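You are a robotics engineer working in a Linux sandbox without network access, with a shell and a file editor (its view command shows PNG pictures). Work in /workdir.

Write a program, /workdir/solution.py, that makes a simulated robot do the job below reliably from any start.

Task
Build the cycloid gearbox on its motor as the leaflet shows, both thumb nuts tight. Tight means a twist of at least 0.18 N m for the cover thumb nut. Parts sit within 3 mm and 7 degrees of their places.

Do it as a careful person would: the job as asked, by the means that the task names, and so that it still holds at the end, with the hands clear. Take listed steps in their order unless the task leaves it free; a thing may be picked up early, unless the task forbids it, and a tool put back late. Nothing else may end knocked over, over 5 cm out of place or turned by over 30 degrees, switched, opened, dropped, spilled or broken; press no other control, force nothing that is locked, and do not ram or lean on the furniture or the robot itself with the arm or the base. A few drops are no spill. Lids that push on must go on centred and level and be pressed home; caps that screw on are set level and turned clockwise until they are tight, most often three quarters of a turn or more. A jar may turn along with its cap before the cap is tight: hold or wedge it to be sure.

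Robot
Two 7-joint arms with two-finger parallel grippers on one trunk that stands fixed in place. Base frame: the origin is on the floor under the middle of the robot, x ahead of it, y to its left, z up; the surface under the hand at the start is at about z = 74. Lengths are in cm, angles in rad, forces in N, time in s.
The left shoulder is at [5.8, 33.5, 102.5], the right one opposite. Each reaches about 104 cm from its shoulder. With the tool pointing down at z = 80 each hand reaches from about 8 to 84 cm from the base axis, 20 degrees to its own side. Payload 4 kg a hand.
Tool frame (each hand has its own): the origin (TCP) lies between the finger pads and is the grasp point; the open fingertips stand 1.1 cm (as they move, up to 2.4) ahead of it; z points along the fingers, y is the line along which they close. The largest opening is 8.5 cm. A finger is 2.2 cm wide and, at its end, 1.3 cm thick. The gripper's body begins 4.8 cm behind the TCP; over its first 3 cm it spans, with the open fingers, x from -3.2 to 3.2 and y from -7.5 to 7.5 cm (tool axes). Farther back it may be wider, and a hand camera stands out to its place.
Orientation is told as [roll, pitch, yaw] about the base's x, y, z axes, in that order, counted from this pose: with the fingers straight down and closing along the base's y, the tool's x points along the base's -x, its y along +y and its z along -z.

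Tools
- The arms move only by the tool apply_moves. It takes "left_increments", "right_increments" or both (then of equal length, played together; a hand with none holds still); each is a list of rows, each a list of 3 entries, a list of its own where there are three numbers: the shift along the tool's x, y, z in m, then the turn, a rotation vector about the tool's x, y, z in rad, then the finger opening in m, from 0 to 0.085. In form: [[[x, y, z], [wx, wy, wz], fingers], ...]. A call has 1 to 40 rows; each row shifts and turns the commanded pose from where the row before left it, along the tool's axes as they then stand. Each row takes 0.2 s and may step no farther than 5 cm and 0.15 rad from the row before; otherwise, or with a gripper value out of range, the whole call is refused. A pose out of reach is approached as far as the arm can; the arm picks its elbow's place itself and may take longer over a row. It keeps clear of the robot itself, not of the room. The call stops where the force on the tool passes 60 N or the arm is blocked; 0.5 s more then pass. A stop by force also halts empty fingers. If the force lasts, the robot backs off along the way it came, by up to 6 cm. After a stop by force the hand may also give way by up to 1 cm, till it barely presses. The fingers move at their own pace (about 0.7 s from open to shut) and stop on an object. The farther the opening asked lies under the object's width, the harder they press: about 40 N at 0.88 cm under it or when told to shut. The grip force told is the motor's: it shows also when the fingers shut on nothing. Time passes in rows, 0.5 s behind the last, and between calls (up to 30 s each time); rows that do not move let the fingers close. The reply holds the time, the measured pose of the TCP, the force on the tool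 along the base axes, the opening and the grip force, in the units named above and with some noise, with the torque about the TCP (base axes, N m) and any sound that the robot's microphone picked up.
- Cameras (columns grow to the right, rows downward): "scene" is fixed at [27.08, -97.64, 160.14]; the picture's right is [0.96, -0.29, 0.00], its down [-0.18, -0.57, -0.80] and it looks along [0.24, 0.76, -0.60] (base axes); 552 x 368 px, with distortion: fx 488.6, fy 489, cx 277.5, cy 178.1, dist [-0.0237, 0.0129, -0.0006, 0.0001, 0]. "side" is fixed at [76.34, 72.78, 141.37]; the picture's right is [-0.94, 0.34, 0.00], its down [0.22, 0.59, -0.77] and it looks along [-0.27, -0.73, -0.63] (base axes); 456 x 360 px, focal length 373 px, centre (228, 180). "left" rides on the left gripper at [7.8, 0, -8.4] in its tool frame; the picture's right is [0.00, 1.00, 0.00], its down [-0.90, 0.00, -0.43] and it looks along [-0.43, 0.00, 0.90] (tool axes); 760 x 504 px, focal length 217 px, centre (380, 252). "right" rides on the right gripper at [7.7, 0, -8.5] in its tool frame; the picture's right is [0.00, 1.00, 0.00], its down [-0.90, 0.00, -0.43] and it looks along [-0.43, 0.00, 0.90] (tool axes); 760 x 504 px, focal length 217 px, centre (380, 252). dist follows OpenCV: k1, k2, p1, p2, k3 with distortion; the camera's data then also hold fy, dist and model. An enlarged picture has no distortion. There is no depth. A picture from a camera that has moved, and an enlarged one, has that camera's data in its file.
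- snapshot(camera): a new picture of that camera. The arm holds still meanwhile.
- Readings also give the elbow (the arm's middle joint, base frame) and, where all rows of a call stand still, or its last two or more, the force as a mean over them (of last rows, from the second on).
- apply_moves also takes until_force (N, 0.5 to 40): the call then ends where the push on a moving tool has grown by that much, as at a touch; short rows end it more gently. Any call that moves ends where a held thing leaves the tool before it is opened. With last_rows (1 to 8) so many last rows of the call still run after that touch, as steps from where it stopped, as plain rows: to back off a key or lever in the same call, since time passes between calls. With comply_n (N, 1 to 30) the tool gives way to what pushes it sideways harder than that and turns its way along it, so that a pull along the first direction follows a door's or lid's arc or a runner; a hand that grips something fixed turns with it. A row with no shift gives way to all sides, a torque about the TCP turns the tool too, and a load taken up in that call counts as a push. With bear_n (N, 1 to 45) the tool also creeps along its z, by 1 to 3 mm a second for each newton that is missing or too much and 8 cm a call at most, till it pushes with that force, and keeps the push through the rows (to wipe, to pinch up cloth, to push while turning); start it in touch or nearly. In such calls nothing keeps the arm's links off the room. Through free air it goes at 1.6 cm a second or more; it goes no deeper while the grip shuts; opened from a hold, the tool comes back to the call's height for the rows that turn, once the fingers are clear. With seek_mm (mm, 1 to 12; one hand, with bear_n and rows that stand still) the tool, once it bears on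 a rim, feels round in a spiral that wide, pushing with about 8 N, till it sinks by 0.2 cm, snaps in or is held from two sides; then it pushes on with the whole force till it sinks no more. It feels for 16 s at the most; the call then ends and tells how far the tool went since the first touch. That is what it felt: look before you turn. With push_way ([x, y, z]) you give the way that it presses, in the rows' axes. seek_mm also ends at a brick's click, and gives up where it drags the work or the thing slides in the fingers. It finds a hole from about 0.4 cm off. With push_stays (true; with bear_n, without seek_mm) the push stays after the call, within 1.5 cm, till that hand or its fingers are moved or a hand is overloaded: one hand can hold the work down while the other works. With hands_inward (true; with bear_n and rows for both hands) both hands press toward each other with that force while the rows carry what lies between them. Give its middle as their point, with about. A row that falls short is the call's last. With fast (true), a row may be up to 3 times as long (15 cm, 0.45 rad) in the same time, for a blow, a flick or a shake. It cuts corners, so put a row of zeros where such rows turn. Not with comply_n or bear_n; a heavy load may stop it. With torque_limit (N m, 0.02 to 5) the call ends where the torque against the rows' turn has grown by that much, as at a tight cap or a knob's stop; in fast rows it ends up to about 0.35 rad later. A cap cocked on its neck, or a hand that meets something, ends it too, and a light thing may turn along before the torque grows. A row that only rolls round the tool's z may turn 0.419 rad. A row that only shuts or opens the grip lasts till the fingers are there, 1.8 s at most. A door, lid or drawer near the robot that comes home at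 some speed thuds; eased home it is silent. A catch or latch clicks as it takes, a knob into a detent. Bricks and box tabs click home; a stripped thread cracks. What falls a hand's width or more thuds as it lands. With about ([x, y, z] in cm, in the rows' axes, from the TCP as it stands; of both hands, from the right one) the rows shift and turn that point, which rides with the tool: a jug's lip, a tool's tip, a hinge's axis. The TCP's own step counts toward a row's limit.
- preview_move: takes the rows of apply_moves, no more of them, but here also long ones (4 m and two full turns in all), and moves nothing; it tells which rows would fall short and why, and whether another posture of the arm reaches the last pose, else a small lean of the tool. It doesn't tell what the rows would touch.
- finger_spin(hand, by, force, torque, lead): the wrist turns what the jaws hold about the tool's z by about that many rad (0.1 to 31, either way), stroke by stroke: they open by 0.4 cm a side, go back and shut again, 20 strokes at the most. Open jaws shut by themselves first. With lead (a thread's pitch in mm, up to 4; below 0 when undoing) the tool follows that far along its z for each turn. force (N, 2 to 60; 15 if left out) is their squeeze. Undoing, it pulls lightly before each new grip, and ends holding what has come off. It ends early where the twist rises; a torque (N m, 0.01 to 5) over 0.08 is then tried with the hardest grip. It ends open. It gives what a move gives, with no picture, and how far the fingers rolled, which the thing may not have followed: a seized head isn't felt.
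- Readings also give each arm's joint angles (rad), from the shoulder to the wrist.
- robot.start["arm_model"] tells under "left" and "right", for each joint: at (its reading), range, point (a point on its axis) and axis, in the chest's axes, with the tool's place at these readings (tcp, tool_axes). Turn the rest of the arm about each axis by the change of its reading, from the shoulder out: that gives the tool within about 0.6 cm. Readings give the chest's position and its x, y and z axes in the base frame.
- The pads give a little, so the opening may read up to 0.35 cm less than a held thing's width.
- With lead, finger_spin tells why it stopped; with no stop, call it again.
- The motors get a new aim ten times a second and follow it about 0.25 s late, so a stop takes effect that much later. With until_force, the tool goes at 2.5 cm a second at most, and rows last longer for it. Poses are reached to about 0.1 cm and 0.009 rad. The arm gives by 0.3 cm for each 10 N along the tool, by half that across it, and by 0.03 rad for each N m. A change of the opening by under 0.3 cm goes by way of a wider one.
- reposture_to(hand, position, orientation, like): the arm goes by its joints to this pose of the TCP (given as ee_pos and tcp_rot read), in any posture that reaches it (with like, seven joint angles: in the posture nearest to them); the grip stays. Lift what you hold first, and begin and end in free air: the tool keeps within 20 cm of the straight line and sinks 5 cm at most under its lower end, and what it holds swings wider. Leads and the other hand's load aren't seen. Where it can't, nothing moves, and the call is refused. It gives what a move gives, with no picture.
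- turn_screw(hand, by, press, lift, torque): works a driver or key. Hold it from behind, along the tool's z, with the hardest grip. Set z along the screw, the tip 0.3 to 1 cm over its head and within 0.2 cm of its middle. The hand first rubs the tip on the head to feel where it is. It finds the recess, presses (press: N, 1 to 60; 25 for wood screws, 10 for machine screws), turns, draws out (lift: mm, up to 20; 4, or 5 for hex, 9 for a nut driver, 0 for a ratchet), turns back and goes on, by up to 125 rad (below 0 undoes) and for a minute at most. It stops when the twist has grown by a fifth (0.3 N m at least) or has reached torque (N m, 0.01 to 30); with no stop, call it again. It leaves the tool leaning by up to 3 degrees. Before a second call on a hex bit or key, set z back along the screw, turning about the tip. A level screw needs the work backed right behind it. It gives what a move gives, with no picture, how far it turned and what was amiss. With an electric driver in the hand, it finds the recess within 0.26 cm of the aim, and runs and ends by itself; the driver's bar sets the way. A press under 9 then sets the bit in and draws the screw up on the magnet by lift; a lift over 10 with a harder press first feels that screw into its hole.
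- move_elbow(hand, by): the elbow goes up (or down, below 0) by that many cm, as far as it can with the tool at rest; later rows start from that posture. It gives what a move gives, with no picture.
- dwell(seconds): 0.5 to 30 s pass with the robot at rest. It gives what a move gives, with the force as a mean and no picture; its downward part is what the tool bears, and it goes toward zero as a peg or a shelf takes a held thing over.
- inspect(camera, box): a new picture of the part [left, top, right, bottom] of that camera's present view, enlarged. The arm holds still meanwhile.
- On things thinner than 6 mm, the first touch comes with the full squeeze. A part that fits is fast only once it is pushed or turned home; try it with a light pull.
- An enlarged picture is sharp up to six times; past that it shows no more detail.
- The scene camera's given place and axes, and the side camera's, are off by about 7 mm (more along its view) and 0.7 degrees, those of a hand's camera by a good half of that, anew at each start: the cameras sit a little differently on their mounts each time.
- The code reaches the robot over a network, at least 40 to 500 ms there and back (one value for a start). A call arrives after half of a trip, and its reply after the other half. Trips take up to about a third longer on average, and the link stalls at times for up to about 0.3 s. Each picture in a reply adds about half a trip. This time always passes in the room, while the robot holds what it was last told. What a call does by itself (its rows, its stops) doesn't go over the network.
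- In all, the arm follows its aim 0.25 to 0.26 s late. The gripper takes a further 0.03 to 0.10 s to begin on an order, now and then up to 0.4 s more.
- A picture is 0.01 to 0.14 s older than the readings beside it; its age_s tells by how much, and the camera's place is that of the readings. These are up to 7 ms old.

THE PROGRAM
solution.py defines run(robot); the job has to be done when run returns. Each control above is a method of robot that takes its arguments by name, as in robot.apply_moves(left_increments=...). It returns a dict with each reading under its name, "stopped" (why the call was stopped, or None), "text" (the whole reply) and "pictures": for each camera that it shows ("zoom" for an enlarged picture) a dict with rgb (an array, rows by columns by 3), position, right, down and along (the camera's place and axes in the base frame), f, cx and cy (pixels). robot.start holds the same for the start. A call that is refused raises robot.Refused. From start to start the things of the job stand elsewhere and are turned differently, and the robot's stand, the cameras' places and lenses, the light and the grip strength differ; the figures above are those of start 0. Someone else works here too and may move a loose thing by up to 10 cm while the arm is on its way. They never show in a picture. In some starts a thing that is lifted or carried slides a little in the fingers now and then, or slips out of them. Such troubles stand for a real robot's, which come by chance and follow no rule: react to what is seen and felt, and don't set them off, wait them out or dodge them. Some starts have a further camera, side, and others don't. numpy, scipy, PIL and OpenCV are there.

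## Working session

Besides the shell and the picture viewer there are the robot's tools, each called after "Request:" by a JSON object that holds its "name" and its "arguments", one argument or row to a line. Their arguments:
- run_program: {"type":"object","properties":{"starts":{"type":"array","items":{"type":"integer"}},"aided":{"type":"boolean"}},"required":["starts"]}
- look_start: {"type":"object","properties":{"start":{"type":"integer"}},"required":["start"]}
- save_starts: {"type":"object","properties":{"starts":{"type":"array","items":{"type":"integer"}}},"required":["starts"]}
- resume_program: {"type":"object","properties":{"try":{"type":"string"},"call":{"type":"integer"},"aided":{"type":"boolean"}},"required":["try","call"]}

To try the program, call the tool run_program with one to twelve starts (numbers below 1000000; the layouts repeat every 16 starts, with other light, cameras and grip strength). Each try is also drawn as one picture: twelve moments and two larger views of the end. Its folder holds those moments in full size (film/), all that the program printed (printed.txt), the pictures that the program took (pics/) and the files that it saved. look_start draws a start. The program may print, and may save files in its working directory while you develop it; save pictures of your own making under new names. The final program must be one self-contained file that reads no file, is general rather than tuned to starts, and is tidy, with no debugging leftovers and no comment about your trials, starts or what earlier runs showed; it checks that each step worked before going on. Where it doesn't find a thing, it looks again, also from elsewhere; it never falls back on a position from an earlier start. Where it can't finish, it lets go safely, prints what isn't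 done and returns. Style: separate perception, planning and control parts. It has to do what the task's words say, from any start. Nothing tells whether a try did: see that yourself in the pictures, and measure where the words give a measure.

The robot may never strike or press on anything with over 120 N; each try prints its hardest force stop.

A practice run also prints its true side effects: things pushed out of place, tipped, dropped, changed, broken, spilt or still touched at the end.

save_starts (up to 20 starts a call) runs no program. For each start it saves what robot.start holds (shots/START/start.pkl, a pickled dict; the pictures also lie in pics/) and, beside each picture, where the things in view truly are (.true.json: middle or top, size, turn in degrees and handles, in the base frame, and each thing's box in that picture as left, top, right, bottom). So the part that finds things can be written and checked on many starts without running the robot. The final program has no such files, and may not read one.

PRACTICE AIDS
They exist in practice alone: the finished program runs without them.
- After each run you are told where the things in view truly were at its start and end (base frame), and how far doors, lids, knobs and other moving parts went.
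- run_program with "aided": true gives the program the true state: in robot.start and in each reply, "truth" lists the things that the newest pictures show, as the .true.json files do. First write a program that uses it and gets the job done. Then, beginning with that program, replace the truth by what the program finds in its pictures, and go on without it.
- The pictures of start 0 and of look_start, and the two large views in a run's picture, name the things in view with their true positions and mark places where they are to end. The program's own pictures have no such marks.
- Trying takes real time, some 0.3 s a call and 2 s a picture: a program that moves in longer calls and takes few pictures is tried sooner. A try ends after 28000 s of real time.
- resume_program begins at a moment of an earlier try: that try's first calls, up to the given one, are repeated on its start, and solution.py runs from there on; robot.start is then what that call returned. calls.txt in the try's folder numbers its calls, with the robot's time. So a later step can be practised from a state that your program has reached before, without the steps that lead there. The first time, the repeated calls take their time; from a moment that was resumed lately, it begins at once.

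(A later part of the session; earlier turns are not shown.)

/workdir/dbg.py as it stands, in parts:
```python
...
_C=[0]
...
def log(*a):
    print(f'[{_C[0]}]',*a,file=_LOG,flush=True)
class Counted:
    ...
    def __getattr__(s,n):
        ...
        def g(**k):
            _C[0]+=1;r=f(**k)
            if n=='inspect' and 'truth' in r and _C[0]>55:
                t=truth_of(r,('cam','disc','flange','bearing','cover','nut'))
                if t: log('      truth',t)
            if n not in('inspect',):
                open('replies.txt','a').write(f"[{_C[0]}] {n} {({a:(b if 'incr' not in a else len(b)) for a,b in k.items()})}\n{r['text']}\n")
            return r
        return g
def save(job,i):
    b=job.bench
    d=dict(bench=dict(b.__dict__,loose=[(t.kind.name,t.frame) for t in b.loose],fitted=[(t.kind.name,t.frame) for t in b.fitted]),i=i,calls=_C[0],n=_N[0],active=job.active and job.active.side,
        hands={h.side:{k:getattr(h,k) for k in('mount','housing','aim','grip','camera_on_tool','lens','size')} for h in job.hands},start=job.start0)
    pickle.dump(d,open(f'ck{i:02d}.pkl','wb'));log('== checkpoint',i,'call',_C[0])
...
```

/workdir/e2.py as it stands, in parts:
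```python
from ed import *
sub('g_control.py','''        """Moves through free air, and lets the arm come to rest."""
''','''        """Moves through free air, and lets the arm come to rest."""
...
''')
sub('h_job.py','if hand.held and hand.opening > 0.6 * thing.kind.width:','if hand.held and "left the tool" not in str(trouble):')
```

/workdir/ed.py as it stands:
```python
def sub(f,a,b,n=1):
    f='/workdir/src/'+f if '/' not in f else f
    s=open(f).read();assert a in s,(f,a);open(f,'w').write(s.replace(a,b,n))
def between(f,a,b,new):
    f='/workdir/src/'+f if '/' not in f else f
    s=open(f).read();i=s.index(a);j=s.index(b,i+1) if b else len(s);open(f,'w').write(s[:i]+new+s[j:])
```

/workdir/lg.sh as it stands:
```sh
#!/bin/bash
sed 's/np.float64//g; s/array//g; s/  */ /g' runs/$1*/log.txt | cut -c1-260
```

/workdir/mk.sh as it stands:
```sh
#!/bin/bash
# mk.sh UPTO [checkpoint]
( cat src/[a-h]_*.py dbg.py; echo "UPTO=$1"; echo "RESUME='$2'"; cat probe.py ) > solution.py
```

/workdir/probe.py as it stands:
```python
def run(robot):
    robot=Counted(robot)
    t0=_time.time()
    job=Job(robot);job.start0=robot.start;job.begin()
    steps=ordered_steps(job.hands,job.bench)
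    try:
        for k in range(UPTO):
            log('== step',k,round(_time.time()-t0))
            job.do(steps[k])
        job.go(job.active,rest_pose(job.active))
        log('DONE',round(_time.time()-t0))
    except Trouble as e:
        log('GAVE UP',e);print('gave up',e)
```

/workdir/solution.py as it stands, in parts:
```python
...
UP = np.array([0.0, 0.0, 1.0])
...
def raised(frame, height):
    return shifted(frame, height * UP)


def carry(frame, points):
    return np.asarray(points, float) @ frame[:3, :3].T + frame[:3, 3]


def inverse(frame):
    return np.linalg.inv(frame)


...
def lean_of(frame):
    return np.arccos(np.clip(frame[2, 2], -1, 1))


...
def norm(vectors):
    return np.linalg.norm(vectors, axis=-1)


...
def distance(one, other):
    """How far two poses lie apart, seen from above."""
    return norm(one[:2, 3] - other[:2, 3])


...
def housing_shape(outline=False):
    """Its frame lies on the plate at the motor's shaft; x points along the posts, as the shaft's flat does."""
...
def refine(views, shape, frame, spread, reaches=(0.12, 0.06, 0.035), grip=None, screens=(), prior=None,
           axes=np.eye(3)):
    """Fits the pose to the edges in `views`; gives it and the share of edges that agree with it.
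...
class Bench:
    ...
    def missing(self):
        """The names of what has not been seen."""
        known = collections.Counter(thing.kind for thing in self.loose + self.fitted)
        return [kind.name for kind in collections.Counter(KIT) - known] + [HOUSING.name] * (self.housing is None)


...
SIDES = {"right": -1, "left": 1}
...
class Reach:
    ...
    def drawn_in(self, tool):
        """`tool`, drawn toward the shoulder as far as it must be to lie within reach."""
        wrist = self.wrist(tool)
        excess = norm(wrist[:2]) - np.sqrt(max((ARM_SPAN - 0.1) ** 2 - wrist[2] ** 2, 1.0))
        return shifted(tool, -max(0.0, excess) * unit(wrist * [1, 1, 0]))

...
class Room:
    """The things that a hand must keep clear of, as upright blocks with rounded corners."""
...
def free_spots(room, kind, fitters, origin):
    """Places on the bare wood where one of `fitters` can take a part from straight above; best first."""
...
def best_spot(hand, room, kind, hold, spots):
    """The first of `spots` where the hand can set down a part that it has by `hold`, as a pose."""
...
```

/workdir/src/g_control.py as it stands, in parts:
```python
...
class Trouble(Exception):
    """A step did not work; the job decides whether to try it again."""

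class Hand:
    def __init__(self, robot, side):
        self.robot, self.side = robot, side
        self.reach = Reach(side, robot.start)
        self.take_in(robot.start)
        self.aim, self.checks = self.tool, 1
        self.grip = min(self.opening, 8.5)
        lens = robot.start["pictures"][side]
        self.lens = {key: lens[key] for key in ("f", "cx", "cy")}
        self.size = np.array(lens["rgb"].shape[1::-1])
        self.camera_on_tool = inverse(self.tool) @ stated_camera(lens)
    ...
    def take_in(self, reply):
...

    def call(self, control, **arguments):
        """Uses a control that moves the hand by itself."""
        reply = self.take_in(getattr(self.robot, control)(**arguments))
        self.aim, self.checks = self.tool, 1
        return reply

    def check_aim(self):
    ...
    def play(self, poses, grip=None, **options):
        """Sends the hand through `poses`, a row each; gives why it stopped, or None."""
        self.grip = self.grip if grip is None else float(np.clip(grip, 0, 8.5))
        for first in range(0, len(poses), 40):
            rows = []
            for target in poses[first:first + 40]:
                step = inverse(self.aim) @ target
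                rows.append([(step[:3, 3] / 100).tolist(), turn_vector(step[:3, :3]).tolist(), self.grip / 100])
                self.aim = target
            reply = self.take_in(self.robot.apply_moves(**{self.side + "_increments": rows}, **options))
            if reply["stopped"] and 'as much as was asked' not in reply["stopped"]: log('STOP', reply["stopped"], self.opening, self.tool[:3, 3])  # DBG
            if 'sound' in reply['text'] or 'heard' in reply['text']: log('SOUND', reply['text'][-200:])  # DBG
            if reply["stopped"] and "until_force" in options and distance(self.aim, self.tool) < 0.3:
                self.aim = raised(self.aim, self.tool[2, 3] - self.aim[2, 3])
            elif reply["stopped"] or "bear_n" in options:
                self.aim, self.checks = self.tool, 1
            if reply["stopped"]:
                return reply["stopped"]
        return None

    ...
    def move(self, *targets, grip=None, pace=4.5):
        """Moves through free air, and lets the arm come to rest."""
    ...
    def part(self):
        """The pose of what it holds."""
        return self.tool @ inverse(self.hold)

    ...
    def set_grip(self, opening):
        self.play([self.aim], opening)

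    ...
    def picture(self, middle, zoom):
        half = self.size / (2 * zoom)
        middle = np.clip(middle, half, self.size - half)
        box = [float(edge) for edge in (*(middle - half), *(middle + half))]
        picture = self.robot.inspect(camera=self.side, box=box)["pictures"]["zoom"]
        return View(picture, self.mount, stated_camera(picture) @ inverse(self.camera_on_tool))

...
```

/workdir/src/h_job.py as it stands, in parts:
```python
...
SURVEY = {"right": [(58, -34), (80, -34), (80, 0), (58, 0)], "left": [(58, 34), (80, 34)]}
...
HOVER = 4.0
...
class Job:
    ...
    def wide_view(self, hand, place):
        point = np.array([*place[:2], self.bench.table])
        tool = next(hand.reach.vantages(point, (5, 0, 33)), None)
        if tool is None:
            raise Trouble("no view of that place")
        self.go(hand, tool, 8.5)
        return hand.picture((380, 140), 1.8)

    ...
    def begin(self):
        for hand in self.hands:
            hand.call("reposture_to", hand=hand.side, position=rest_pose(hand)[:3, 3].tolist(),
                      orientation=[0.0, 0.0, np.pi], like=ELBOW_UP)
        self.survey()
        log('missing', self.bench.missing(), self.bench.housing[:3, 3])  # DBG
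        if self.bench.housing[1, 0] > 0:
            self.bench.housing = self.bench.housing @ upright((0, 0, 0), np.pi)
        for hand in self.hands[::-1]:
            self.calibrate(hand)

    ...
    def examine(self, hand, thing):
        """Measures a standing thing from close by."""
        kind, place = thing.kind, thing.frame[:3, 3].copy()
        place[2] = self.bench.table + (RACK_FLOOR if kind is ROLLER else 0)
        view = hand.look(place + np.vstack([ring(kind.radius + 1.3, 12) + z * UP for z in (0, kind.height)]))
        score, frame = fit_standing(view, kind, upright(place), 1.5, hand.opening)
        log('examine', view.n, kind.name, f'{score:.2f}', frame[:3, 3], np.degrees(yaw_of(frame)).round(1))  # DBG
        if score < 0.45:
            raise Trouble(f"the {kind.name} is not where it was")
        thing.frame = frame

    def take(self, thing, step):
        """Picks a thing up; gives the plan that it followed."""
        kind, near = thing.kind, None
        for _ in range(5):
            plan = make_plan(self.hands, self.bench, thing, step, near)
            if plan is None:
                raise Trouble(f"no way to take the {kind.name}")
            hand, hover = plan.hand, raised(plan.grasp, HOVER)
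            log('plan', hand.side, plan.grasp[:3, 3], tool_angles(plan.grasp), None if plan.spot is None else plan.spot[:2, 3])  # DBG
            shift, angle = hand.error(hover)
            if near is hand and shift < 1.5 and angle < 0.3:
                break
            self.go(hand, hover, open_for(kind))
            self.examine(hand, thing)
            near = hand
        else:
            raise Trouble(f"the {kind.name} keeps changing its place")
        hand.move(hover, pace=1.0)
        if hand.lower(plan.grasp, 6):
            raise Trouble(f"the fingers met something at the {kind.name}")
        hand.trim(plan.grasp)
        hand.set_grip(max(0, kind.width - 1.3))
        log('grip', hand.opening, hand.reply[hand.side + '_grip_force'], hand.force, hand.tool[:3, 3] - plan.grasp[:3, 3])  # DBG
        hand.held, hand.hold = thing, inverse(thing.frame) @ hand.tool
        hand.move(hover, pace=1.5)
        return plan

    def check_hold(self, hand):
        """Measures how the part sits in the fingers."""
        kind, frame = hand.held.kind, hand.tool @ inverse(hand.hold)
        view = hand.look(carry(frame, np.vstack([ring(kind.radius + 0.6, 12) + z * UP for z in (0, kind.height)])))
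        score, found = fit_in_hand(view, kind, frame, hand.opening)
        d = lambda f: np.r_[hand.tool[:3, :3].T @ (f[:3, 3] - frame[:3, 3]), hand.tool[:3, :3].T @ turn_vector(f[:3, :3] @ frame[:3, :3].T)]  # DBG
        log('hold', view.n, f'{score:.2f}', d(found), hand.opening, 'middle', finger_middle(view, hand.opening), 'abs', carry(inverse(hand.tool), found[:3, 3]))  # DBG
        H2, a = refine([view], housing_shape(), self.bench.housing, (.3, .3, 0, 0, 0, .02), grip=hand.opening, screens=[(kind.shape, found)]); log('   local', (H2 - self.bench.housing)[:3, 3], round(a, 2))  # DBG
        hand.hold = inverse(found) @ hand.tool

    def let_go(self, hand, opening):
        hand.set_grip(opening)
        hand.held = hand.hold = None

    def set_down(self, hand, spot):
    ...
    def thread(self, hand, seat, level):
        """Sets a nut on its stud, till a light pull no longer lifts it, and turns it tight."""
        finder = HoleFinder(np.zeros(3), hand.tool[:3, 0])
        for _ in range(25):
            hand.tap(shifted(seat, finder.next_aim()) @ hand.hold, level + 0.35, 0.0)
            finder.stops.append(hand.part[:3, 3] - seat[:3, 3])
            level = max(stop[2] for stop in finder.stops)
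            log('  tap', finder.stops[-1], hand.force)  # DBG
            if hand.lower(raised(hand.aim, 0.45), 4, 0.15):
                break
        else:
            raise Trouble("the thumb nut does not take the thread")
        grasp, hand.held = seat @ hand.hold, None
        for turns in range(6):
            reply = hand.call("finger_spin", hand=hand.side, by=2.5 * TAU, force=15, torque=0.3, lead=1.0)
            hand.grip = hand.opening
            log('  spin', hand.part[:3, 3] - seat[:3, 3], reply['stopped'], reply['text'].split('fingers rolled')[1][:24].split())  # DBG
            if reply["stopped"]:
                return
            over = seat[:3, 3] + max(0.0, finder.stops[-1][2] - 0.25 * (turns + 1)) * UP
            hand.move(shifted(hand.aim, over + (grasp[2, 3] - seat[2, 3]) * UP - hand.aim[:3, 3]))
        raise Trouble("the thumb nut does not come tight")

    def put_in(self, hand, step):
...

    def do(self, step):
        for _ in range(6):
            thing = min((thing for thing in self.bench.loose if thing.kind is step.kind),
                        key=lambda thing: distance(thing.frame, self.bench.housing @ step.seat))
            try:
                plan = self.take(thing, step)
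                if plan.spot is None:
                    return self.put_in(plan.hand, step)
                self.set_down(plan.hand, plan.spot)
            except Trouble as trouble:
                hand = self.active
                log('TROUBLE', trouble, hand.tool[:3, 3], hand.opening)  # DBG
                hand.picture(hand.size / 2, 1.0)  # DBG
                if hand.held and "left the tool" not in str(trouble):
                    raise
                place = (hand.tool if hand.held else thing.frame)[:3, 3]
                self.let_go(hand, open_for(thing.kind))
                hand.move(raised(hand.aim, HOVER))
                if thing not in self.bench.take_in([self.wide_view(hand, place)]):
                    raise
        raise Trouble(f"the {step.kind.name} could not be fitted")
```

Request:
{"name": "run_program", "arguments": {
  "starts": [0,1],
  "aided": true
}}

```text
start 0: the program ran to its end; ended at 1301 s after 427 calls; force stops 0; side effects: none; picture: runs/026_start0/film.png
truly, at the start (base frame, cm): yellow cam middle [71.2, -3.4, 74.6], turned -17.0 degrees; orange lobed disc middle [55.8, 7.6, 74.5], turned -151.0 degrees; green cam middle [44.6, -10.2, 74.6], turned -2.0 degrees; blue lobed disc middle [49.3, 23.2, 74.5], turned -172.0 degrees; ring roller middle [46.0, -24.9, 76.9], turned -71.0 degrees; ring roller middle [47.3, -28.9, 76.9], turned -71.0 degrees; ring roller middle [48.6, -32.9, 76.9], turned -71.0 degrees; ring roller middle [50.0, -36.9, 76.9], turned -71.0 degrees; ring roller middle [50.7, -23.3, 76.9], turned -71.0 degrees; ring roller middle [52.0, -27.3, 76.9], turned -71.0 degrees; ring roller middle [53.4, -31.3, 76.9], turned -71.0 degrees; ring roller middle [54.7, -35.3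, 76.9], turned -71.0 degrees; output flange middle [59.8, 38.6, 76.9], turned 89.0 degrees; ball bearing middle [64.2, -19.1, 74.5], turned -109.0 degrees; gearbox cover middle [76.2, -24.8, 74.9], turned 56.0 degrees; cover thumb nut middle [55.9, 21.9, 74.7], turned 172.0 degrees
truly, at the end (base frame, cm): yellow cam middle [58.4, -6.2, 80.8], turned -90.0 degrees; orange lobed disc middle [58.5, -6.2, 80.9], turned 167.0 degrees; green cam middle [58.4, -5.8, 82.1], turned -88.0 degrees; blue lobed disc middle [58.4, -5.8, 82.1], turned 167.0 degrees; ring roller middle [58.4, -2.7, 81.5], turned -27.0 degrees; ring roller middle [56.1, -3.6, 81.5], turned -4.0 degrees; ring roller middle [58.4, -9.3, 81.5], turned 11.0 degrees; ring roller middle [56.1, -8.3, 81.5], turned -88.0 degrees; ring roller middle [60.8, -3.7, 81.5], turned -79.0 degrees; ring roller middle [61.7, -6.0, 81.5], turned 26.0 degrees; ring roller middle [60.7, -8.3, 81.5], turned -12.0 degrees; ring roller middle [55.1, -6.0, 81.5], turned -49.0 degrees; output flange middle [58.4, -6.0, 83.6], turned 63.0 degrees; ball bearing middle [58.4, -5.9, 83.9], turned -135.0 degrees; gearbox cover middle [58.3, -6.0, 84.8], turned 90.0 degrees; cover thumb nut middle [58.4, -12.4, 85.4], turned 104.0 degrees

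start 1: the program ran to its end; ended at 1217 s after 439 calls; force stops 0; side effects: none; picture: runs/026_start1/film.png
truly, at the start (base frame, cm): yellow cam middle [51.0, -11.7, 74.6], turned 139.0 degrees; orange lobed disc middle [71.5, 15.8, 74.5], turned 155.0 degrees; green cam middle [77.4, -2.2, 74.6], turned -152.0 degrees; blue lobed disc middle [60.5, 15.9, 74.5], turned 8.0 degrees; ring roller middle [53.1, -30.5, 76.9], turned -89.0 degrees; ring roller middle [53.2, -34.7, 76.9], turned -89.0 degrees; ring roller middle [53.3, -38.9, 76.9], turned -89.0 degrees; ring roller middle [53.4, -43.1, 76.9], turned -89.0 degrees; ring roller middle [58.1, -30.4, 76.9], turned -89.0 degrees; ring roller middle [58.2, -34.6, 76.9], turned -89.0 degrees; ring roller middle [58.3, -38.8, 76.9], turned -89.0 degrees; ring roller middle [58.4, -43.0, 76.9], turned -89.0 degrees; output flange middle [73.2, 32.6, 76.9], turned 92.0 degrees; ball bearing middle [59.9, 4.3, 74.5], turned -154.0 degrees; gearbox cover middle [73.3, -35.3, 74.9], turned -128.0 degrees; cover thumb nut middle [83.4, 0.2, 74.7], turned -132.0 degrees
truly, at the end (base frame, cm): yellow cam middle [63.4, -11.2, 80.8], turned -90.0 degrees; orange lobed disc middle [63.5, -11.3, 80.9], turned 115.0 degrees; green cam middle [63.4, -10.8, 82.1], turned -93.0 degrees; blue lobed disc middle [63.5, -10.8, 82.1], turned 13.0 degrees; ring roller middle [65.8, -8.7, 81.5], turned -66.0 degrees; ring roller middle [63.4, -7.7, 81.5], turned -125.0 degrees; ring roller middle [61.0, -8.7, 81.5], turned -103.0 degrees; ring roller middle [60.1, -11.0, 81.5], turned -21.0 degrees; ring roller middle [66.7, -11.0, 81.5], turned -178.0 degrees; ring roller middle [65.8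, -13.3, 81.5], turned -110.0 degrees; ring roller middle [63.4, -14.3, 81.5], turned -109.0 degrees; ring roller middle [61.0, -13.3, 81.5], turned -74.0 degrees; output flange middle [63.4, -11.0, 83.6], turned 65.0 degrees; ball bearing middle [63.4, -11.1, 83.9], turned -169.0 degrees; gearbox cover middle [63.4, -11.1, 84.8], turned -90.0 degrees; cover thumb nut middle [63.4, -17.4, 85.4], turned 110.0 degrees
```

```bash
cd /workdir; ./lg.sh 026_start0 | grep -v 'moved\|local' | awk '/== step 12/{p=1} p' | grep -v truth | cut -c1-220; cat runs/026_start0/printed.txt
```

```text
[285] == step 12 797
[285] plan left [60.375 38.249 79.993] ((-2.7925268031909276), ([ 0., -0., 0.])) None
[288] examine 63 flange 0.69 [59.739 38.604 73.928] -0.0
[288] plan left [59.739 38.604 79.922] ((-2.7925268031909276), ([ 0., -0., 0.])) None
[293] grip 1.65 39.8 [-0.9 0.6 0.3] [0.001 0.006 0.008]
[297] hold 64 0.77 [ 0.06 0.004 -0. -0.001 0.018 -0.219] 1.65 middle -0.015 abs [0.033 0.015 6.001]
[299] hold 65 0.75 [ 0.018 -0.042 -0. 0. -0.002 0. ] 1.65 middle -0.015 abs [ 0.051 -0.026 6.001]
[301] tap [0. 0.] [0.049 0.075 0.06 ] True [ 0.2 -0.8 0.3] [ 0.001 -0.004 0.001]
[304] fitted 66 flange 0.76 [-0.06 -0.061 0.4 ] 0.0
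[304] == step 13 853
[304] plan right [ 64.077 -18.962 76.577] ((-1.9198621771937623), ([ 0., -0., 0.])) None
[307] examine 67 bearing 0.86 [ 64.135 -19.064 74.004] -0.0
[307] plan right [ 64.135 -19.064 76.577] ((-1.9198621771937623), ([ 0., -0., 0.])) None
[312] grip 3.47 40.1 [-0.3 0.5 0.2] [-0.005 0.054 0.033]
[315] hold 68 0.79 [-0.067 -0.103 -0. 0. -0. 0. ] 3.47 middle 0.04 abs [-0.117 -0.08 2.605]
[317] tap [-0.061 0.06 ] [-0.155 0.133 2.77 ] True [0.8 0.2 1.3] [-0.002 -0.002 0.001]
[318] tap [-0.061 0.06 ] [-0.115 0.093 2.74 ] True [-0.4 -0.7 0.2] [-0.002 -0.002 0.001]
[319] tap [-0.051 0.06 ] [-0.155 0.093 2.77 ] True [ 1. -0.1 -0.1] [-0.002 -0.002 0.001]
[320] tap [-0.051 0.06 ] [-0.144 0.123 2.77 ] True [-0.6 0.6 0.5] [-0.002 -0.002 0.003]
[321] tap [-0.051 0.06 ] [-0.071 0.07 0.03 ] False [ 2.5 -1. 0.9] [-0.003 -0.004 0.001]
[324] fitted 69 bearing 0.84 [ 0.006 -0.023 3.05 ] 67.5
[324] == step 14 918
[324] plan right [ 75.958 -24.623 77.267] ((-2.9670597283903604), ([ 0.017, -0.098, 0. ])) [ 72. -24.]
[326] examine 70 cover 0.70 [ 76.044 -24.764 74.004] 56.3
[326] plan right [ 75.994 -24.773 77.267] ((-2.9670597283903604), ([ 0.017, -0.098, 0. ])) [ 72. -25.5]
[330] grip 4.28 40.4 [ 0.3 -0.4 -0.1] [ 0.016 0.013 -0.017]
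[333] down True [-0.039 -0.025 0.02 ] [0.4 0. 0.7]
[335] plan right [ 71.961 -25.525 77.188] ((3.141592653589793), ([ 0., -0., 0.])) None
[337] examine 71 cover 0.71 [ 71.964 -25.421 74.004] 60.0
[337] plan right [ 71.964 -25.421 77.168] ((3.141592653589793), ([ 0., -0., 0.])) None
[341] grip 4.39 39.8 [0.9 0.3 0.2] [0.036 0.051 0.032]
[344] hold 72 0.62 [ 0.176 -0.113 0.001 -0. -0. -0.001] 4.39 middle 0.035 abs [ 0.127 -0.047 3.196]
[346] tap [0. 0.] [-0.171 -0.092 1.491] True [ 0.6 -0.2 0.3] [ 0.001 0.003 -0.007]
[347] tap [0. 0.] [-0.068 -0.123 1.43 ] True [0.3 0.2 0.6] [-0.003 -0.001 -0.007]
[348] tap [0. 0.] [-0.08 -0.065 1.39 ] True [ 0.4 0.3 -1.7] [-0.003 -0.001 -0.01 ]
[349] tap [-0.01 -0.02] [-0.02 -0.035 1.31 ] True [ 0.7 0.2 -0.4] [-0.003 -0.001 -0.009]
[350] tap [0.01 0.01] [-0. -0.015 1.25 ] True [ 1.9 0. -0.4] [-0.003 -0.001 -0.009]
[351] tap [0.03 0.03] [0.017 0.004 1.22 ] True [ 0.3 -0.5 0. ] [-0.004 0. -0.008]
[352] tap [0.06 0.05] [0.066 0.054 1.05 ] True [ 1.8 0.8 -0.9] [-0.007 -0.003 -0.011]
[353] tap [0.106 0.074] [-0.024 0.019 -0.07 ] False [-0.1 -0.3 4.2] [-0.002 0.003 -0. ]
[356] fitted 73 cover 0.62 [-0.056 -0.051 3.75 ] 0.1
[356] == step 15 1009
[356] plan left [55.712 22.007 76.644] ((2.792526803190927), ([ 0., -0., 0.])) [49.5 16.5]
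[359] examine 74 thumb nut 0.76 [55.872 21.968 73.928] -0.0
[359] plan left [55.872 21.968 76.568] ((2.792526803190927), ([ 0., -0., 0.])) [49.5 16.5]
[365] grip 2.68 40.3 [0.1 0.7 0.8] [0.018 0.032 0.012]
[368] down True [-0.034 0.032 -0.03 ] [ 0.3 -0.2 0.1]
[370] plan right [49.466 16.532 76.538] ((-2.0943951023931957), ([ 0., -0., 0.])) None
[373] examine 75 thumb nut 0.77 [49.344 16.633 74.004] -0.0
[373] plan right [49.344 16.633 76.644] ((-2.0943951023931957), ([ 0., -0., 0.])) None
[376] grip 2.69 39.8 [ 0.5 -0.6 0.1] [0.036 0.017 0.046]
[379] hold 76 0.71 [-0.085 -0.071 0. -0. -0. 0. ] 2.69 middle 0.04 abs [-0.112 -0.08 2.686]
[381] tap [ 0.022 -0.006 0.551] [-2.1 0.1 0.2]
[383] spin [ 0.302 -0.029 0.29 ] None [':', '15.708', 'strokes:', '6']
[385] spin [ 0.261 -0.085 0.07 ] None [':', '12.915', 'strokes:', '5']
[387] spin [ 0.395 0.011 -0.128] the twist at the wrist rose to the torque asked for [':', '9.041', 'strokes:', '5', 'stopp']
[389] fitted 77 thumb nut 0.72 [ 6.409 -0.033 4.45 ] 60.0
[389] == step 16 1300
[389] plan left [82.051 19.885 76.861] ((2.792526803190927), ([-0.103, -0.282, 0. ])) [72. 22.5]
[392] examine 78 thumb nut 0.73 [81.91 19.454 73.928] -0.0
[392] plan left [81.709 19.527 76.789] ((2.792526803190927), ([-0.103, -0.282, 0. ])) [72. 22.5]
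[397] grip 2.75 40.1 [-0.3 -0.1 -0.7] [ 0.031 -0.087 0.011]
[400] down True [ 0.12 -0.036 -0.02 ] [0.1 0.1 0.6]
[402] plan left [72.12 22.464 76.548] ((2.792526803190927), ([ 0., -0., 0.])) None
[404] examine 79 thumb nut 0.71 [72.099 22.39 73.928] -0.0
[404] plan left [72.099 22.39 76.568] ((2.792526803190927), ([ 0., -0., 0.])) None
[408] grip 2.67 40.3 [-0.2 -0.2 -0.4] [-0.019 -0.01 -0.028]
[411] hold 80 0.73 [-0.055 -0.012 0. 0. 0. -0. ] 2.67 middle -0.015 abs [-0.027 -0.022 2.612]
[413] tap [0.185 0.166 0.76 ] [-0.4 1.2 1.2]
[415] tap [0.059 0.072 0.72 ] [ 0.1 0.2 -0.2]
[417] tap [0.022 0.042 0.57 ] [-0.6 0.2 0.5]
[419] spin [ 0.156 -0.034 0.381] None [':', '15.533', 'strokes:', '6']
[421] spin [ 0.109 -0.071 0.15 ] None [':', '15.708', 'strokes:', '6']
[423] spin [ 0.076 -0.026 -0. ] the twist at the wrist rose to the torque asked for [':', '6.51', 'strokes:', '5', 'stoppe']
[425] fitted 81 thumb nut 0.69 [-6.359 0.018 4.45 ] 67.5
[427] DONE 1568
```

View /workdir/runs/026_start0/film.png

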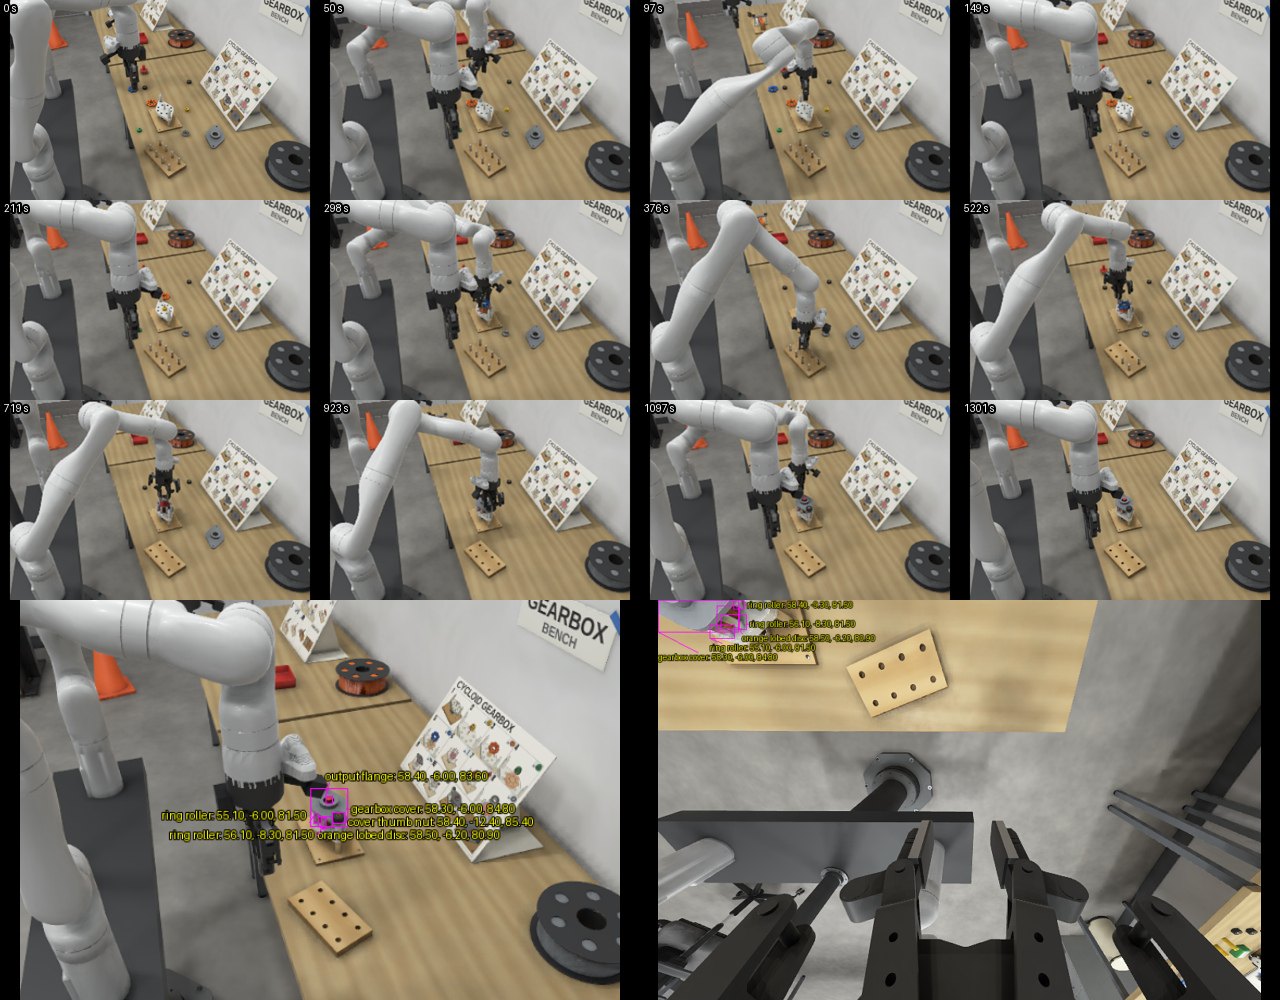

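```bash
cd /workdir; ls runs/026_start0/pics | wc -l; ls runs/026_start0/pics | head -5; ./lg.sh 026_start1 | grep -v 'moved\|local' | grep -v 'truth\|plan\|examine\|grip' | cut -c1-150; ls -la --time-style=full-iso runs/026_start0/log.txt runs/026_start1/log.txt; nproc
```

```text
170
000_left.json
000_left.png
000_right.json
000_right.png
000_scene.json
[16] missing [] [ 62.755 -11.477 80.2 ]
[32] calib left 8 [-0.169 -0.106 0.494 -0.003 -0.002 0.003] [ 63.383 -10.979 80.057] -1.5711604313186156 0.6691101351079068
[50] calib right 8 [-0.24 -0.455 -0.587 -0.001 0.006 -0.007] [ 63.309 -11.067 80.129] -1.5689308937095041 0.5739584102471924
[50] == step 0 108
[58] hold 24 0.72 [ 0.246 -0.126 0. 0. 0. -0.004] 2.15 middle -0.115 abs [ 0.223 -0.113 2.692]
[60] tap [0. 0.] [ 0.014 -0.053 -0.03 ] False [ 0.9 -0.5 3.3] [-0.002 -0.002 0.001]
[64] fitted 25 yellow cam 0.68 [ 0.177 -0.011 -0. ] 1.1
[64] == step 1 150
[75] down True [-0.01 0.145 -0. ] [1. 0.1 0.6]
[87] hold 28 0.71 [ 0.015 -0.032 -0. 0. -0. 0.001] 5.68 middle -0.115 abs [-0.019 0.07 2.231]
[89] tap [-0.011 0.023] [0.09 0.159 1.07 ] True [ 0.3 -0.6 0.1] [-0.003 -0.001 0.001]
[90] tap [-0.011 0.023] [0.09 0.159 1.07 ] True [-0.9 0.9 0.2] [-0.003 -0.001 0.001]
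[91] tap [-0.011 0.023] [0.07 0.139 1.03 ] True [ 0.9 -0.5 -0.8] [-0.003 -0.001 0.001]
[92] tap [-0.011 0.023] [0.04 0.099 0.96 ] True [0. 0.2 1.1] [-0.003 -0.001 0.001]
[93] tap [-0.001 0.033] [-0.06 0.049 0.01 ] True [ 0.4 -0.8 0.9] [-0.003 -0.001 0.001]
[97] fitted 29 orange disc 0.80 [ 0.127 -0.066 0.15 ] 0.0
[97] fitted 29 yellow cam 0.65 [ 0.123 -0.024 -0. ] 1.3
[97] == step 2 223
[108] down True [0.066 0.062 0.02 ] [0.5 0.2 0.2]
[120] hold 32 0.73 [-0.043 -0.04 0. -0. -0. -0.003] 2.15 middle -0.115 abs [-0.037 -0.079 2.762]
[122] tap [0. 0.] [0.024 0.084 1.74 ] True [ 0.3 -1.2 0.8] [ 0.001 -0.002 0.004]
[123] tap [ 0. -0.01] [-0.028 0.128 1.74 ] True [-0.8 -0.2 -0.4] [-0.001 -0.002 0.004]
[124] tap [ 0. -0.01] [-0.006 -0.036 1.62 ] True [-0.2 -0.8 0.8] [ 0.001 -0.002 0.004]
[125] tap [-0.04 -0.02] [-0.068 -0.072 0. ] False [-0.5 -1.2 6.4] [-0.001 -0.002 0.004]
[129] fitted 33 green cam 0.69 [-0.243 -0.002 1.2 ] -0.4
[129] == step 3 288
[139] down True [ 0.13 -0.041 -0.009] [0. 0.5 0.8]
[152] hold 36 0.78 [ 0.009 0.095 0. 0. -0. -0.001] 5.68 middle -0.115 abs [-0.033 -0.117 2.281]
[154] tap [-0.002 0.043] [0.153 0.148 1.08 ] True [-0.7 0.7 0.9] [-0.005 0.004 -0.001]
[155] tap [-0.002 0.043] [0.076 0.152 1.01 ] True [ 0.4 -0.1 0.6] [-0.004 0.003 -0.001]
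[156] tap [-0.002 0.043] [0.086 0.182 1.13 ] True [0.1 0.3 0.5] [-0.004 0.003 -0.001]
[157] tap [0.028 0.063] [0.046 0.062 1.01 ] True [ 0.2 -0.3 0.1] [-0.004 0.003 -0.001]
[158] tap [0.008 0.073] [0.086 0.052 1.01 ] True [-0.4 -0.8 0.6] [-0.004 0.003 -0.001]
[159] tap [0.008 0.073] [0.026 0.152 1.01 ] True [-1. 0.1 0.4] [-0.004 0.003 -0.001]
[160] tap [0.008 0.073] [0.043 0.143 1.1 ] True [ 0.5 -0.2 0.9] [-0.004 0. -0.001]
[161] tap [0.008 0.073] [-0.027 0.053 0.07 ] True [-0.6 -0.3 0.7] [-0.004 0. -0.001]
[165] fitted 37 blue disc 0.82 [-0.251 0.003 1.35 ] -0.0
[165] fitted 37 green cam 0.67 [-0.251 -0.003 1.2 ] -0.7
[165] == step 4 385
[173] hold 39 0.67 [0.093 0.178 0. 0. 0.008 0. ] 1.0 middle -0.115 abs [0.141 0.091 5.761]
[175] tap [0. 0.] [ 0.013 -0.015 -0. ] True [ 0.8 -0.2 0.2] [-0.001 -0.001 0.003]
[178] fitted 40 roller 0.77 [-0.078 3.31 -1. ] -0.0
[178] == step 5 423
[189] hold 42 0.70 [-0.013 -0.09 -0. -0. 0.007 0. ] 1.03 middle -0.115 abs [-0.011 -0.076 5.871]
[191] tap [0. 0.] [ 0.103 -0.11 1. ] True [ 0.4 -0.9 1.1] [0.001 0.002 0.002]
[192] tap [ 0.113 -0.06 ] [ 0.05 -0.015 0. ] True [-0.5 1.1 0.2] [ 0. -0.001 0.002]
[195] fitted 43 roller 0.72 [-2.312 2.362 -1. ] 112.5
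[195] == step 6 466
[203] hold 45 0.71 [0.026 0.023 0. 0. 0.006 0. ] 1.02 middle -0.115 abs [0.039 0.027 5.911]
[205] tap [0. 0.] [-0.188 -0.024 0.83 ] True [-0.3 0.1 -0.8] [-0.002 0.001 0.007]
[206] tap [-0.148 -0.004] [-0.177 -0.009 0.81 ] True [ 0.7 -0.1 0.3] [-0.001 -0.001 0.005]
[207] tap [-0.238 -0.054] [-0.325 -0.039 1. ] True [-0.3 0.1 -0.3] [-0.002 0. 0.006]
[208] tap [-0.128 -0.004] [-0.126 -0.061 0.09 ] True [ 2.9 -0.8 -0.3] [-0.001 -0.005 0.005]
[211] fitted 46 roller 0.61 [ 2.353 2.333 -1. ] 67.5
[211] == step 7 517
[220] hold 48 0.70 [-0.016 0.046 0. 0. -0. -0. ] 1.0 middle -0.115 abs [0.021 0.053 5.851]
[222] tap [0. 0.] [-0.046 -0.075 0.83 ] True [0.3 0.6 0.9] [ 0.003 0.001 -0. ]
[223] tap [-0.096 -0.085] [-0.175 -0.131 0.99 ] True [-0.3 -0.4 0.5] [ 0.002 0.001 -0. ]
[224] tap [ 0.004 -0.065] [-0.044 -0.043 0.01 ] True [1.4 2.5 0.1] [ 0.003 -0.001 0.002]
[227] fitted 49 roller 0.71 [-3.293 0.024 -1. ] 52.5
[227] == step 8 573
[238] hold 51 0.70 [-0.029 -0.073 -0. 0. 0.001 -0. ] 0.99 middle -0.115 abs [-0.082 0.02 5.791]
[240] tap [0. 0.] [0.02 0.142 3.051] True [-0.1 0.1 1.3] [-0. 0.001 -0.004]
[241] tap [0. 0.] [-0.07 0.102 2.011] True [-0.9 0.3 1.3] [-0. 0.001 -0.004]
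[242] tap [-0.03 0.122] [-0.08 0.162 2.071] True [-0.1 -0.8 0.9] [-0. 0.001 -0.004]
[243] tap [-0.11 0.072] [-0.19 0.132 2.001] True [-0.3 -0.6 0.5] [-0. 0.001 -0.004]
[244] tap [-0.11 0.072] [-0.13 0.102 2.021] True [ 0.5 -0.3 0.6] [-0. 0.001 -0.004]
[245] tap [-0.02 0.112] [-0.06 0.132 2.061] True [ 0.4 -1.2 1. ] [-0. 0.001 -0.004]
[246] tap [-0.01 0.102] [0.001 0.107 2.011] True [-0.1 -0.3 0.9] [ 0.001 -0.001 -0.004]
[247] tap [-0.09 0.052] [-0.059 0.107 2.021] True [-0.1 -0.8 0.9] [ 0.001 -0.001 -0.004]
[248] tap [-0.1 0.042] [-0.112 0.042 2.001] True [-0.1 0.3 0.4] [ 0.002 -0.001 -0.004]
[249] tap [-0.04 0.042] [-0.049 0.057 2.001] True [0.9 0. 0.3] [ 0.001 -0.001 -0.004]
[250] tap [0. 0.172] [0. 0.182 2.131] True [-0.2 -0.8 0.9] [-0. 0.001 -0.004]
[251] tap [-0.12 0.092] [-0.13 0.142 2.021] True [-0.6 -0.1 -0.4] [-0. 0.001 -0.004]
[252] tap [-0.11 0.072] [-0.085 0.092 0.871] True [ 0.9 -1. 0. ] [-0.002 -0. -0.004]
[253] tap [-0.045 0.112] [-0.055 0.112 0.901] True [-0.3 -1.5 0.2] [-0.002 -0. -0.004]
[254] tap [-0.135 0.072] [-0.085 0.042 0.071] True [ 1.2 -1.1 0. ] [-0.002 -0. -0.004]
[257] fitted 52 roller 0.56 [ 3.3 -0.04 -1. ] 67.5
[257] == step 9 677
[267] hold 54 0.68 [-0.02 -0.057 -0. 0. 0.004 -0. ] 1.01 middle -0.115 abs [-0.006 -0.009 5.831]
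[269] tap [0. 0.] [ 0.039 -0.06 3.09 ] True [-0.4 -0.7 0.5] [0.003 0. 0.004]
[270] tap [0. 0.01] [ 0.019 -0.03 3.07 ] True [0.7 0. 0.4] [0.003 0. 0.004]
[271] tap [-0.01 0.02] [ 0.109 -0.01 3.06 ] True [-0.1 0.6 0.3] [0.003 0. 0.004]
[272] tap [-0.01 0.02] [-0.071 0.02 0.03 ] True [0. 0.7 0.2] [0.003 0. 0.004]
[275] fitted 55 roller 0.56 [-2.27 -2.352 -1. ] 75.0
[275] == step 10 727
[283] hold 57 0.65 [-0.034 0.056 0. -0. 0.008 0. ] 1.01 middle -0.115 abs [-0.073 0.039 5.862]
[285] tap [0. 0.] [-0.085 -0.03 0.011] True [0.8 0. 0.5] [-0.002 0.001 -0.003]
[288] fitted 58 roller 0.71 [ 2.308 -2.361 -1. ] 105.0
[288] == step 11 761
[299] hold 60 0.74 [-0.051 -0.075 -0. 0. 0.003 0. ] 1.03 middle -0.115 abs [-0.054 -0.074 5.841]
[301] tap [0. 0.] [ 0.005 -0.02 0.01 ] True [0.1 0.4 0.8] [-0.002 -0.002 -0.002]
[304] fitted 61 roller 0.68 [-0.001 -3.303 -1. ] 157.5
[304] == step 12 807
[315] down True [ 0.253 -0.011 0.01 ] [-0.1 0.1 0.3]
[330] hold 64 0.76 [ 0.003 -0.005 -0. 0. 0.015 0. ] 1.69 middle -0.115 abs [-0.022 -0.022 5.941]
[332] hold 65 0.74 [ 0.019 0.024 -0. -0. -0.003 -0. ] 1.69 middle -0.12 abs [-0.002 0.002 5.941]
[334] tap [0. 0.] [-0.034 -0.107 0.491] True [0.5 1. 0.5] [ 0.002 -0.003 0.007]
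[335] tap [-0.074 -0.137] [-0.005 -0.028 0.051] False [1.6 2.7 3.9] [ 0.007 -0.008 0.007]
[338] fitted 66 flange 0.74 [ 0.071 -0.042 0.4 ] 0.0
[338] == step 13 895
[350] hold 68 0.80 [-0.039 0.016 0. 0. -0. 0. ] 3.49 middle -0.115 abs [-0.025 0.005 2.601]
[352] tap [-0.042 -0.072] [-0.054 -0.057 0.03 ] False [ 0.3 0.5 -0.3] [ 0.004 -0.001 0.001]
[355] fitted 69 bearing 0.82 [ 0.093 -0.116 3.05 ] 75.0
[355] == step 14 931
[363] hold 71 0.62 [-0.006 -0.065 -0. -0. -0. 0.001] 4.34 middle -0.12 abs [-0.017 -0.03 3.231]
[365] tap [0. 0.] [ 0.053 -0.025 0.45 ] True [ 0.3 0.3 -0.3] [0.002 0.002 0. ]
[366] tap [ 0.013 -0.055] [ 0.039 -0.033 -0.06 ] False [-2. 1.3 2.3] [ 0.006 -0.003 0.001]
[369] fitted 72 cover 0.64 [0.068 0.063 3.75 ] -0.3
[369] == step 15 980
[378] down True [ 0.013 0.024 -0.009] [ 0.3 -0.4 1. ]
[391] hold 75 0.68 [-0.036 0.043 0. -0. 0. 0. ] 2.67 middle -0.115 abs [-0.1 0.046 2.661]
[393] tap [-0.04 -0.036 0.57 ] [0.1 1.5 0. ]
[395] spin [0.145 0.123 0.33 ] None [':', '15.708', 'strokes:', '6']
[397] spin [0.178 0.161 0.031] None [':', '15.708', 'strokes:', '6']
[399] spin [-0.042 0.08 -0.11 ] the twist at the wrist rose to the torque asked for [':', '6.685', 'strokes:', '5', 'stopp']
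[401] fitted 76 thumb nut 0.77 [6.427 0.013 4.45 ] 60.0
[401] == step 16 1272
[411] down True [ 0.011 0.06 -0.08 ] [-1. 0.1 0.6]
[424] hold 79 0.70 [0.014 0.004 0. 0. 0. 0. ] 2.75 middle -0.115 abs [0.04 0.015 2.632]
[426] tap [0.008 0.017 0.71 ] [-0.6 0.3 0.4]
[428] tap [-0.17 -0.151 0.8 ] [-0.4 -0.1 -0.3]
[430] tap [-0.074 -0.084 0.58 ] [ 0.3 0.5 -0.2]
[432] spin [0.033 0.047 0.37 ] None [':', '15.708', 'strokes:', '6']
[434] spin [0.059 0.045 0.14 ] None [':', '15.708', 'strokes:', '6']
[436] spin [0.147 0.048 0.04 ] the twist at the wrist rose to the torque asked for [':', '6.493', 'strokes:', '5', 'stopp']
[438] fitted 80 thumb nut 0.74 [-6.406 0.038 4.45 ] 75.0
[439] DONE 1540
-rw-r--r-- 1 agent agent 37023 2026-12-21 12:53:34.957382194 +0000 runs/026_start0/log.txt
-rw-r--r-- 1 agent agent 37788 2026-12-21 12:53:07.613381252 +0000 runs/026_start1/log.txt
2
```

```bash
cd /workdir; cat > e3.py <<'E'
from ed import *
# control
sub('g_control.py','''    def call(self, control, **arguments):
        """Uses a control that moves the hand by itself."""
        reply = self.take_in(getattr(self.robot, control)(**arguments))
        self.aim, self.checks = self.tool, 1
        return reply
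''','''    def ask(self, control, **arguments):
        try:
            return getattr(self.robot, control)(**arguments)
        except self.robot.Refused as refusal:
            self.aim, self.checks = self.tool, 1
            raise Trouble(f"{control} was refused: {refusal}") from None

    def call(self, control, **arguments):
        """Uses a control that moves the hand by itself."""
        reply = self.take_in(self.ask(control, hand=self.side, **arguments))
        self.aim, self.checks = self.tool, 1
        return reply

    def grips(self, kind):
        return abs(self.opening - kind.width) < 0.45
''')
sub('g_control.py','self.take_in(self.robot.apply_moves(**{self.side + "_increments": rows}, **options))','self.take_in(self.ask("apply_moves", **{self.side + "_increments": rows}, **options))')
sub('g_control.py','''            if reply["stopped"]:
                return reply["stopped"]
''','''            if self.held and (not self.grips(self.held.kind) or "left the tool" in (reply["stopped"] or "")):
                lost, self.held = self.held, None
                lost.frame = self.part
                raise Lost(lost, "has slipped out of the fingers")
            if reply["stopped"]:
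                return reply["stopped"]
''')
sub('g_control.py','''

class Hand:''','''

class Lost(Trouble):
    """A thing is not where it should be."""

    def __init__(self, thing, how):
        super().__init__(f"the {thing.kind.name} {how}")
        self.thing = thing


class Hand:''')
sub('g_control.py','self.robot.inspect(camera=self.side, box=box)','self.ask("inspect", camera=self.side, box=box)')
# job
sub('h_job.py','hand.call("reposture_to", hand=hand.side, position','hand.call("reposture_to", position')
sub('h_job.py','hand.call("finger_spin", hand=hand.side, by','hand.call("finger_spin", by')
sub('h_job.py','raise Trouble(f"the {kind.name} is not where it was")','raise Lost(thing, "is not where it was")')
sub('h_job.py','''        hand.held, hand.hold = thing, inverse(thing.frame) @ hand.tool
        hand.move(hover, pace=1.5)
''','''        if not hand.grips(kind):
            raise Lost(thing, "did not come between the fingers")
        hand.held, hand.hold = thing, inverse(thing.frame) @ hand.tool
        if plan.spot is None:
            self.check_hold(hand)
        hand.move(hover, pace=1.5)
''')
sub('h_job.py','''        hand.set_grip(opening)
        hand.held = hand.hold = None
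''','''        hand.held = None
        hand.set_grip(opening)
''')
sub('h_job.py','''        hand.hold = inverse(found) @ hand.tool

''','''        dbg_held(hand, found)  # DBG
        hand.hold = inverse(found) @ hand.tool

''')
sub('h_job.py','''        H2, a = refine([view], housing_shape(), self.bench.housing, (.3, .3, 0, 0, 0, .02), grip=hand.opening, screens=[(kind.shape, found)]); log('   local', (H2 - self.bench.housing)[:3, 3], round(a, 2))  # DBG
''','')
between('h_job.py','    def do(self, step):',None,'''    def put_aside(self, hand):
        """Sets what the hand holds down on a free spot."""
        room, kind = Room(self.bench, hand.held), hand.held.kind
        spot = best_spot(hand, room, kind, hand.hold, free_spots(room, kind, [hand], hand.part[:3, 3]))
        if spot is None:
            raise Trouble(f"no place to set the {kind.name} down")
        self.set_down(hand, spot)

    def look_for(self, kind, place):
        """Searches the bench for a part, from `place` outward."""
        places = [place[:2]] + sorted((spot for side in SIDES for spot in SURVEY[side]), key=lambda s: norm(s - place[:2]))
        for spot in places:
            hand = min(self.hands, key=lambda hand: norm(hand.reach.shoulder[:2] - spot) - 12 * (hand is self.active))
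            self.bench.take_in([self.wide_view(hand, spot)])
            if kind.name not in self.bench.missing():
                return
        raise Trouble(f"the {kind.name} is nowhere to be seen")

    def recover(self, trouble):
        """Empties the hand, and finds again what is lost."""
        hand = self.active
        log('TROUBLE', trouble, hand.tool[:3, 3], hand.opening)  # DBG
        hand.picture(hand.size / 2, 1.0); dbg_all()  # DBG
        hand.move(hand.reach.drawn_in(raised(hand.aim, HOVER)), pace=1.5)
        if hand.held:
            self.put_aside(hand)
        elif isinstance(trouble, Lost):
            self.bench.loose.remove(trouble.thing)
            self.look_for(trouble.thing.kind, trouble.thing.frame[:3, 3])

    def do(self, step):
        trouble = None
        for _ in range(10):
            try:
                if trouble:
                    self.recover(trouble)
                trouble = None
                things = [thing for thing in self.bench.loose if thing.kind is step.kind]
                if not things:
                    break
                thing = min(things, key=lambda thing: distance(thing.frame, self.bench.housing @ step.seat))
                plan = self.take(thing, step)
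                if plan.spot is None:
                    return self.put_in(plan.hand, step)
                self.set_down(plan.hand, plan.spot)
            except Trouble as new_trouble:
                trouble = new_trouble
        raise Trouble(f"the {step.kind.name} could not be fitted: {trouble}")


''')
sub('h_job.py',"        grasp, hand.held = seat @ hand.hold, None","        grasp, hand.held = seat @ hand.hold, None")
sub('/workdir/dbg.py',"            _C[0]+=1;r=f(**k)\n","            _C[0]+=1;r=f(**k)\n            if n=='inspect': _T[:]=[r.get('truth',[])]\n")
sub('/workdir/dbg.py',"if t: log('      truth',t)","if t: log('      truth',[x for x in t if 'cam' in x[0] or x[0] in('yellow','green ')])")
sub('/workdir/dbg.py',"def save(job,i):",'''_T=[[]]
def _things():
    t=_T[0];return t.get('things',[]) if isinstance(t,dict) else t
def dbg_held(hand,found):
    k=hand.held.kind;mid=carry(found,[0,0,k.height/2])
    c=[x for x in _things() if norm(np.array(x['centre'])-mid)<1.5 and k.name.split()[0] in x['name']]
    if c: log('      theld',np.round(hand.tool[:3,:3].T@(np.array(c[0]['centre'])-mid),2),'tilt',c[0]['tilt'],round(np.degrees(lean_of(found)),1))
def dbg_all():
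    log('      all',[(x['name'][:6],x['centre'],x['yaw'],x['tilt']) for x in _things() if x['tilt']>3 or x['centre'][2]<76.5])
def save(job,i):''')
sub('/workdir/probe.py',"log('GAVE UP',e);print('gave up',e)","log('GAVE UP',e);print('gave up',e)")
E
python3 e3.py; ./mk.sh 17; python3 -m py_compile solution.py && echo ok; grep -n "hold is None\|hand.hold = None\|self.hold" src/*.py | head
```

```text
ok
src/g_control.py:30:        self.held = self.hold = None
src/g_control.py:131:        return self.tool @ inverse(self.hold)
src/g_control.py:150:        load = [carry(inverse(self.hold), body_points(self.held.kind))] if self.held else []
```

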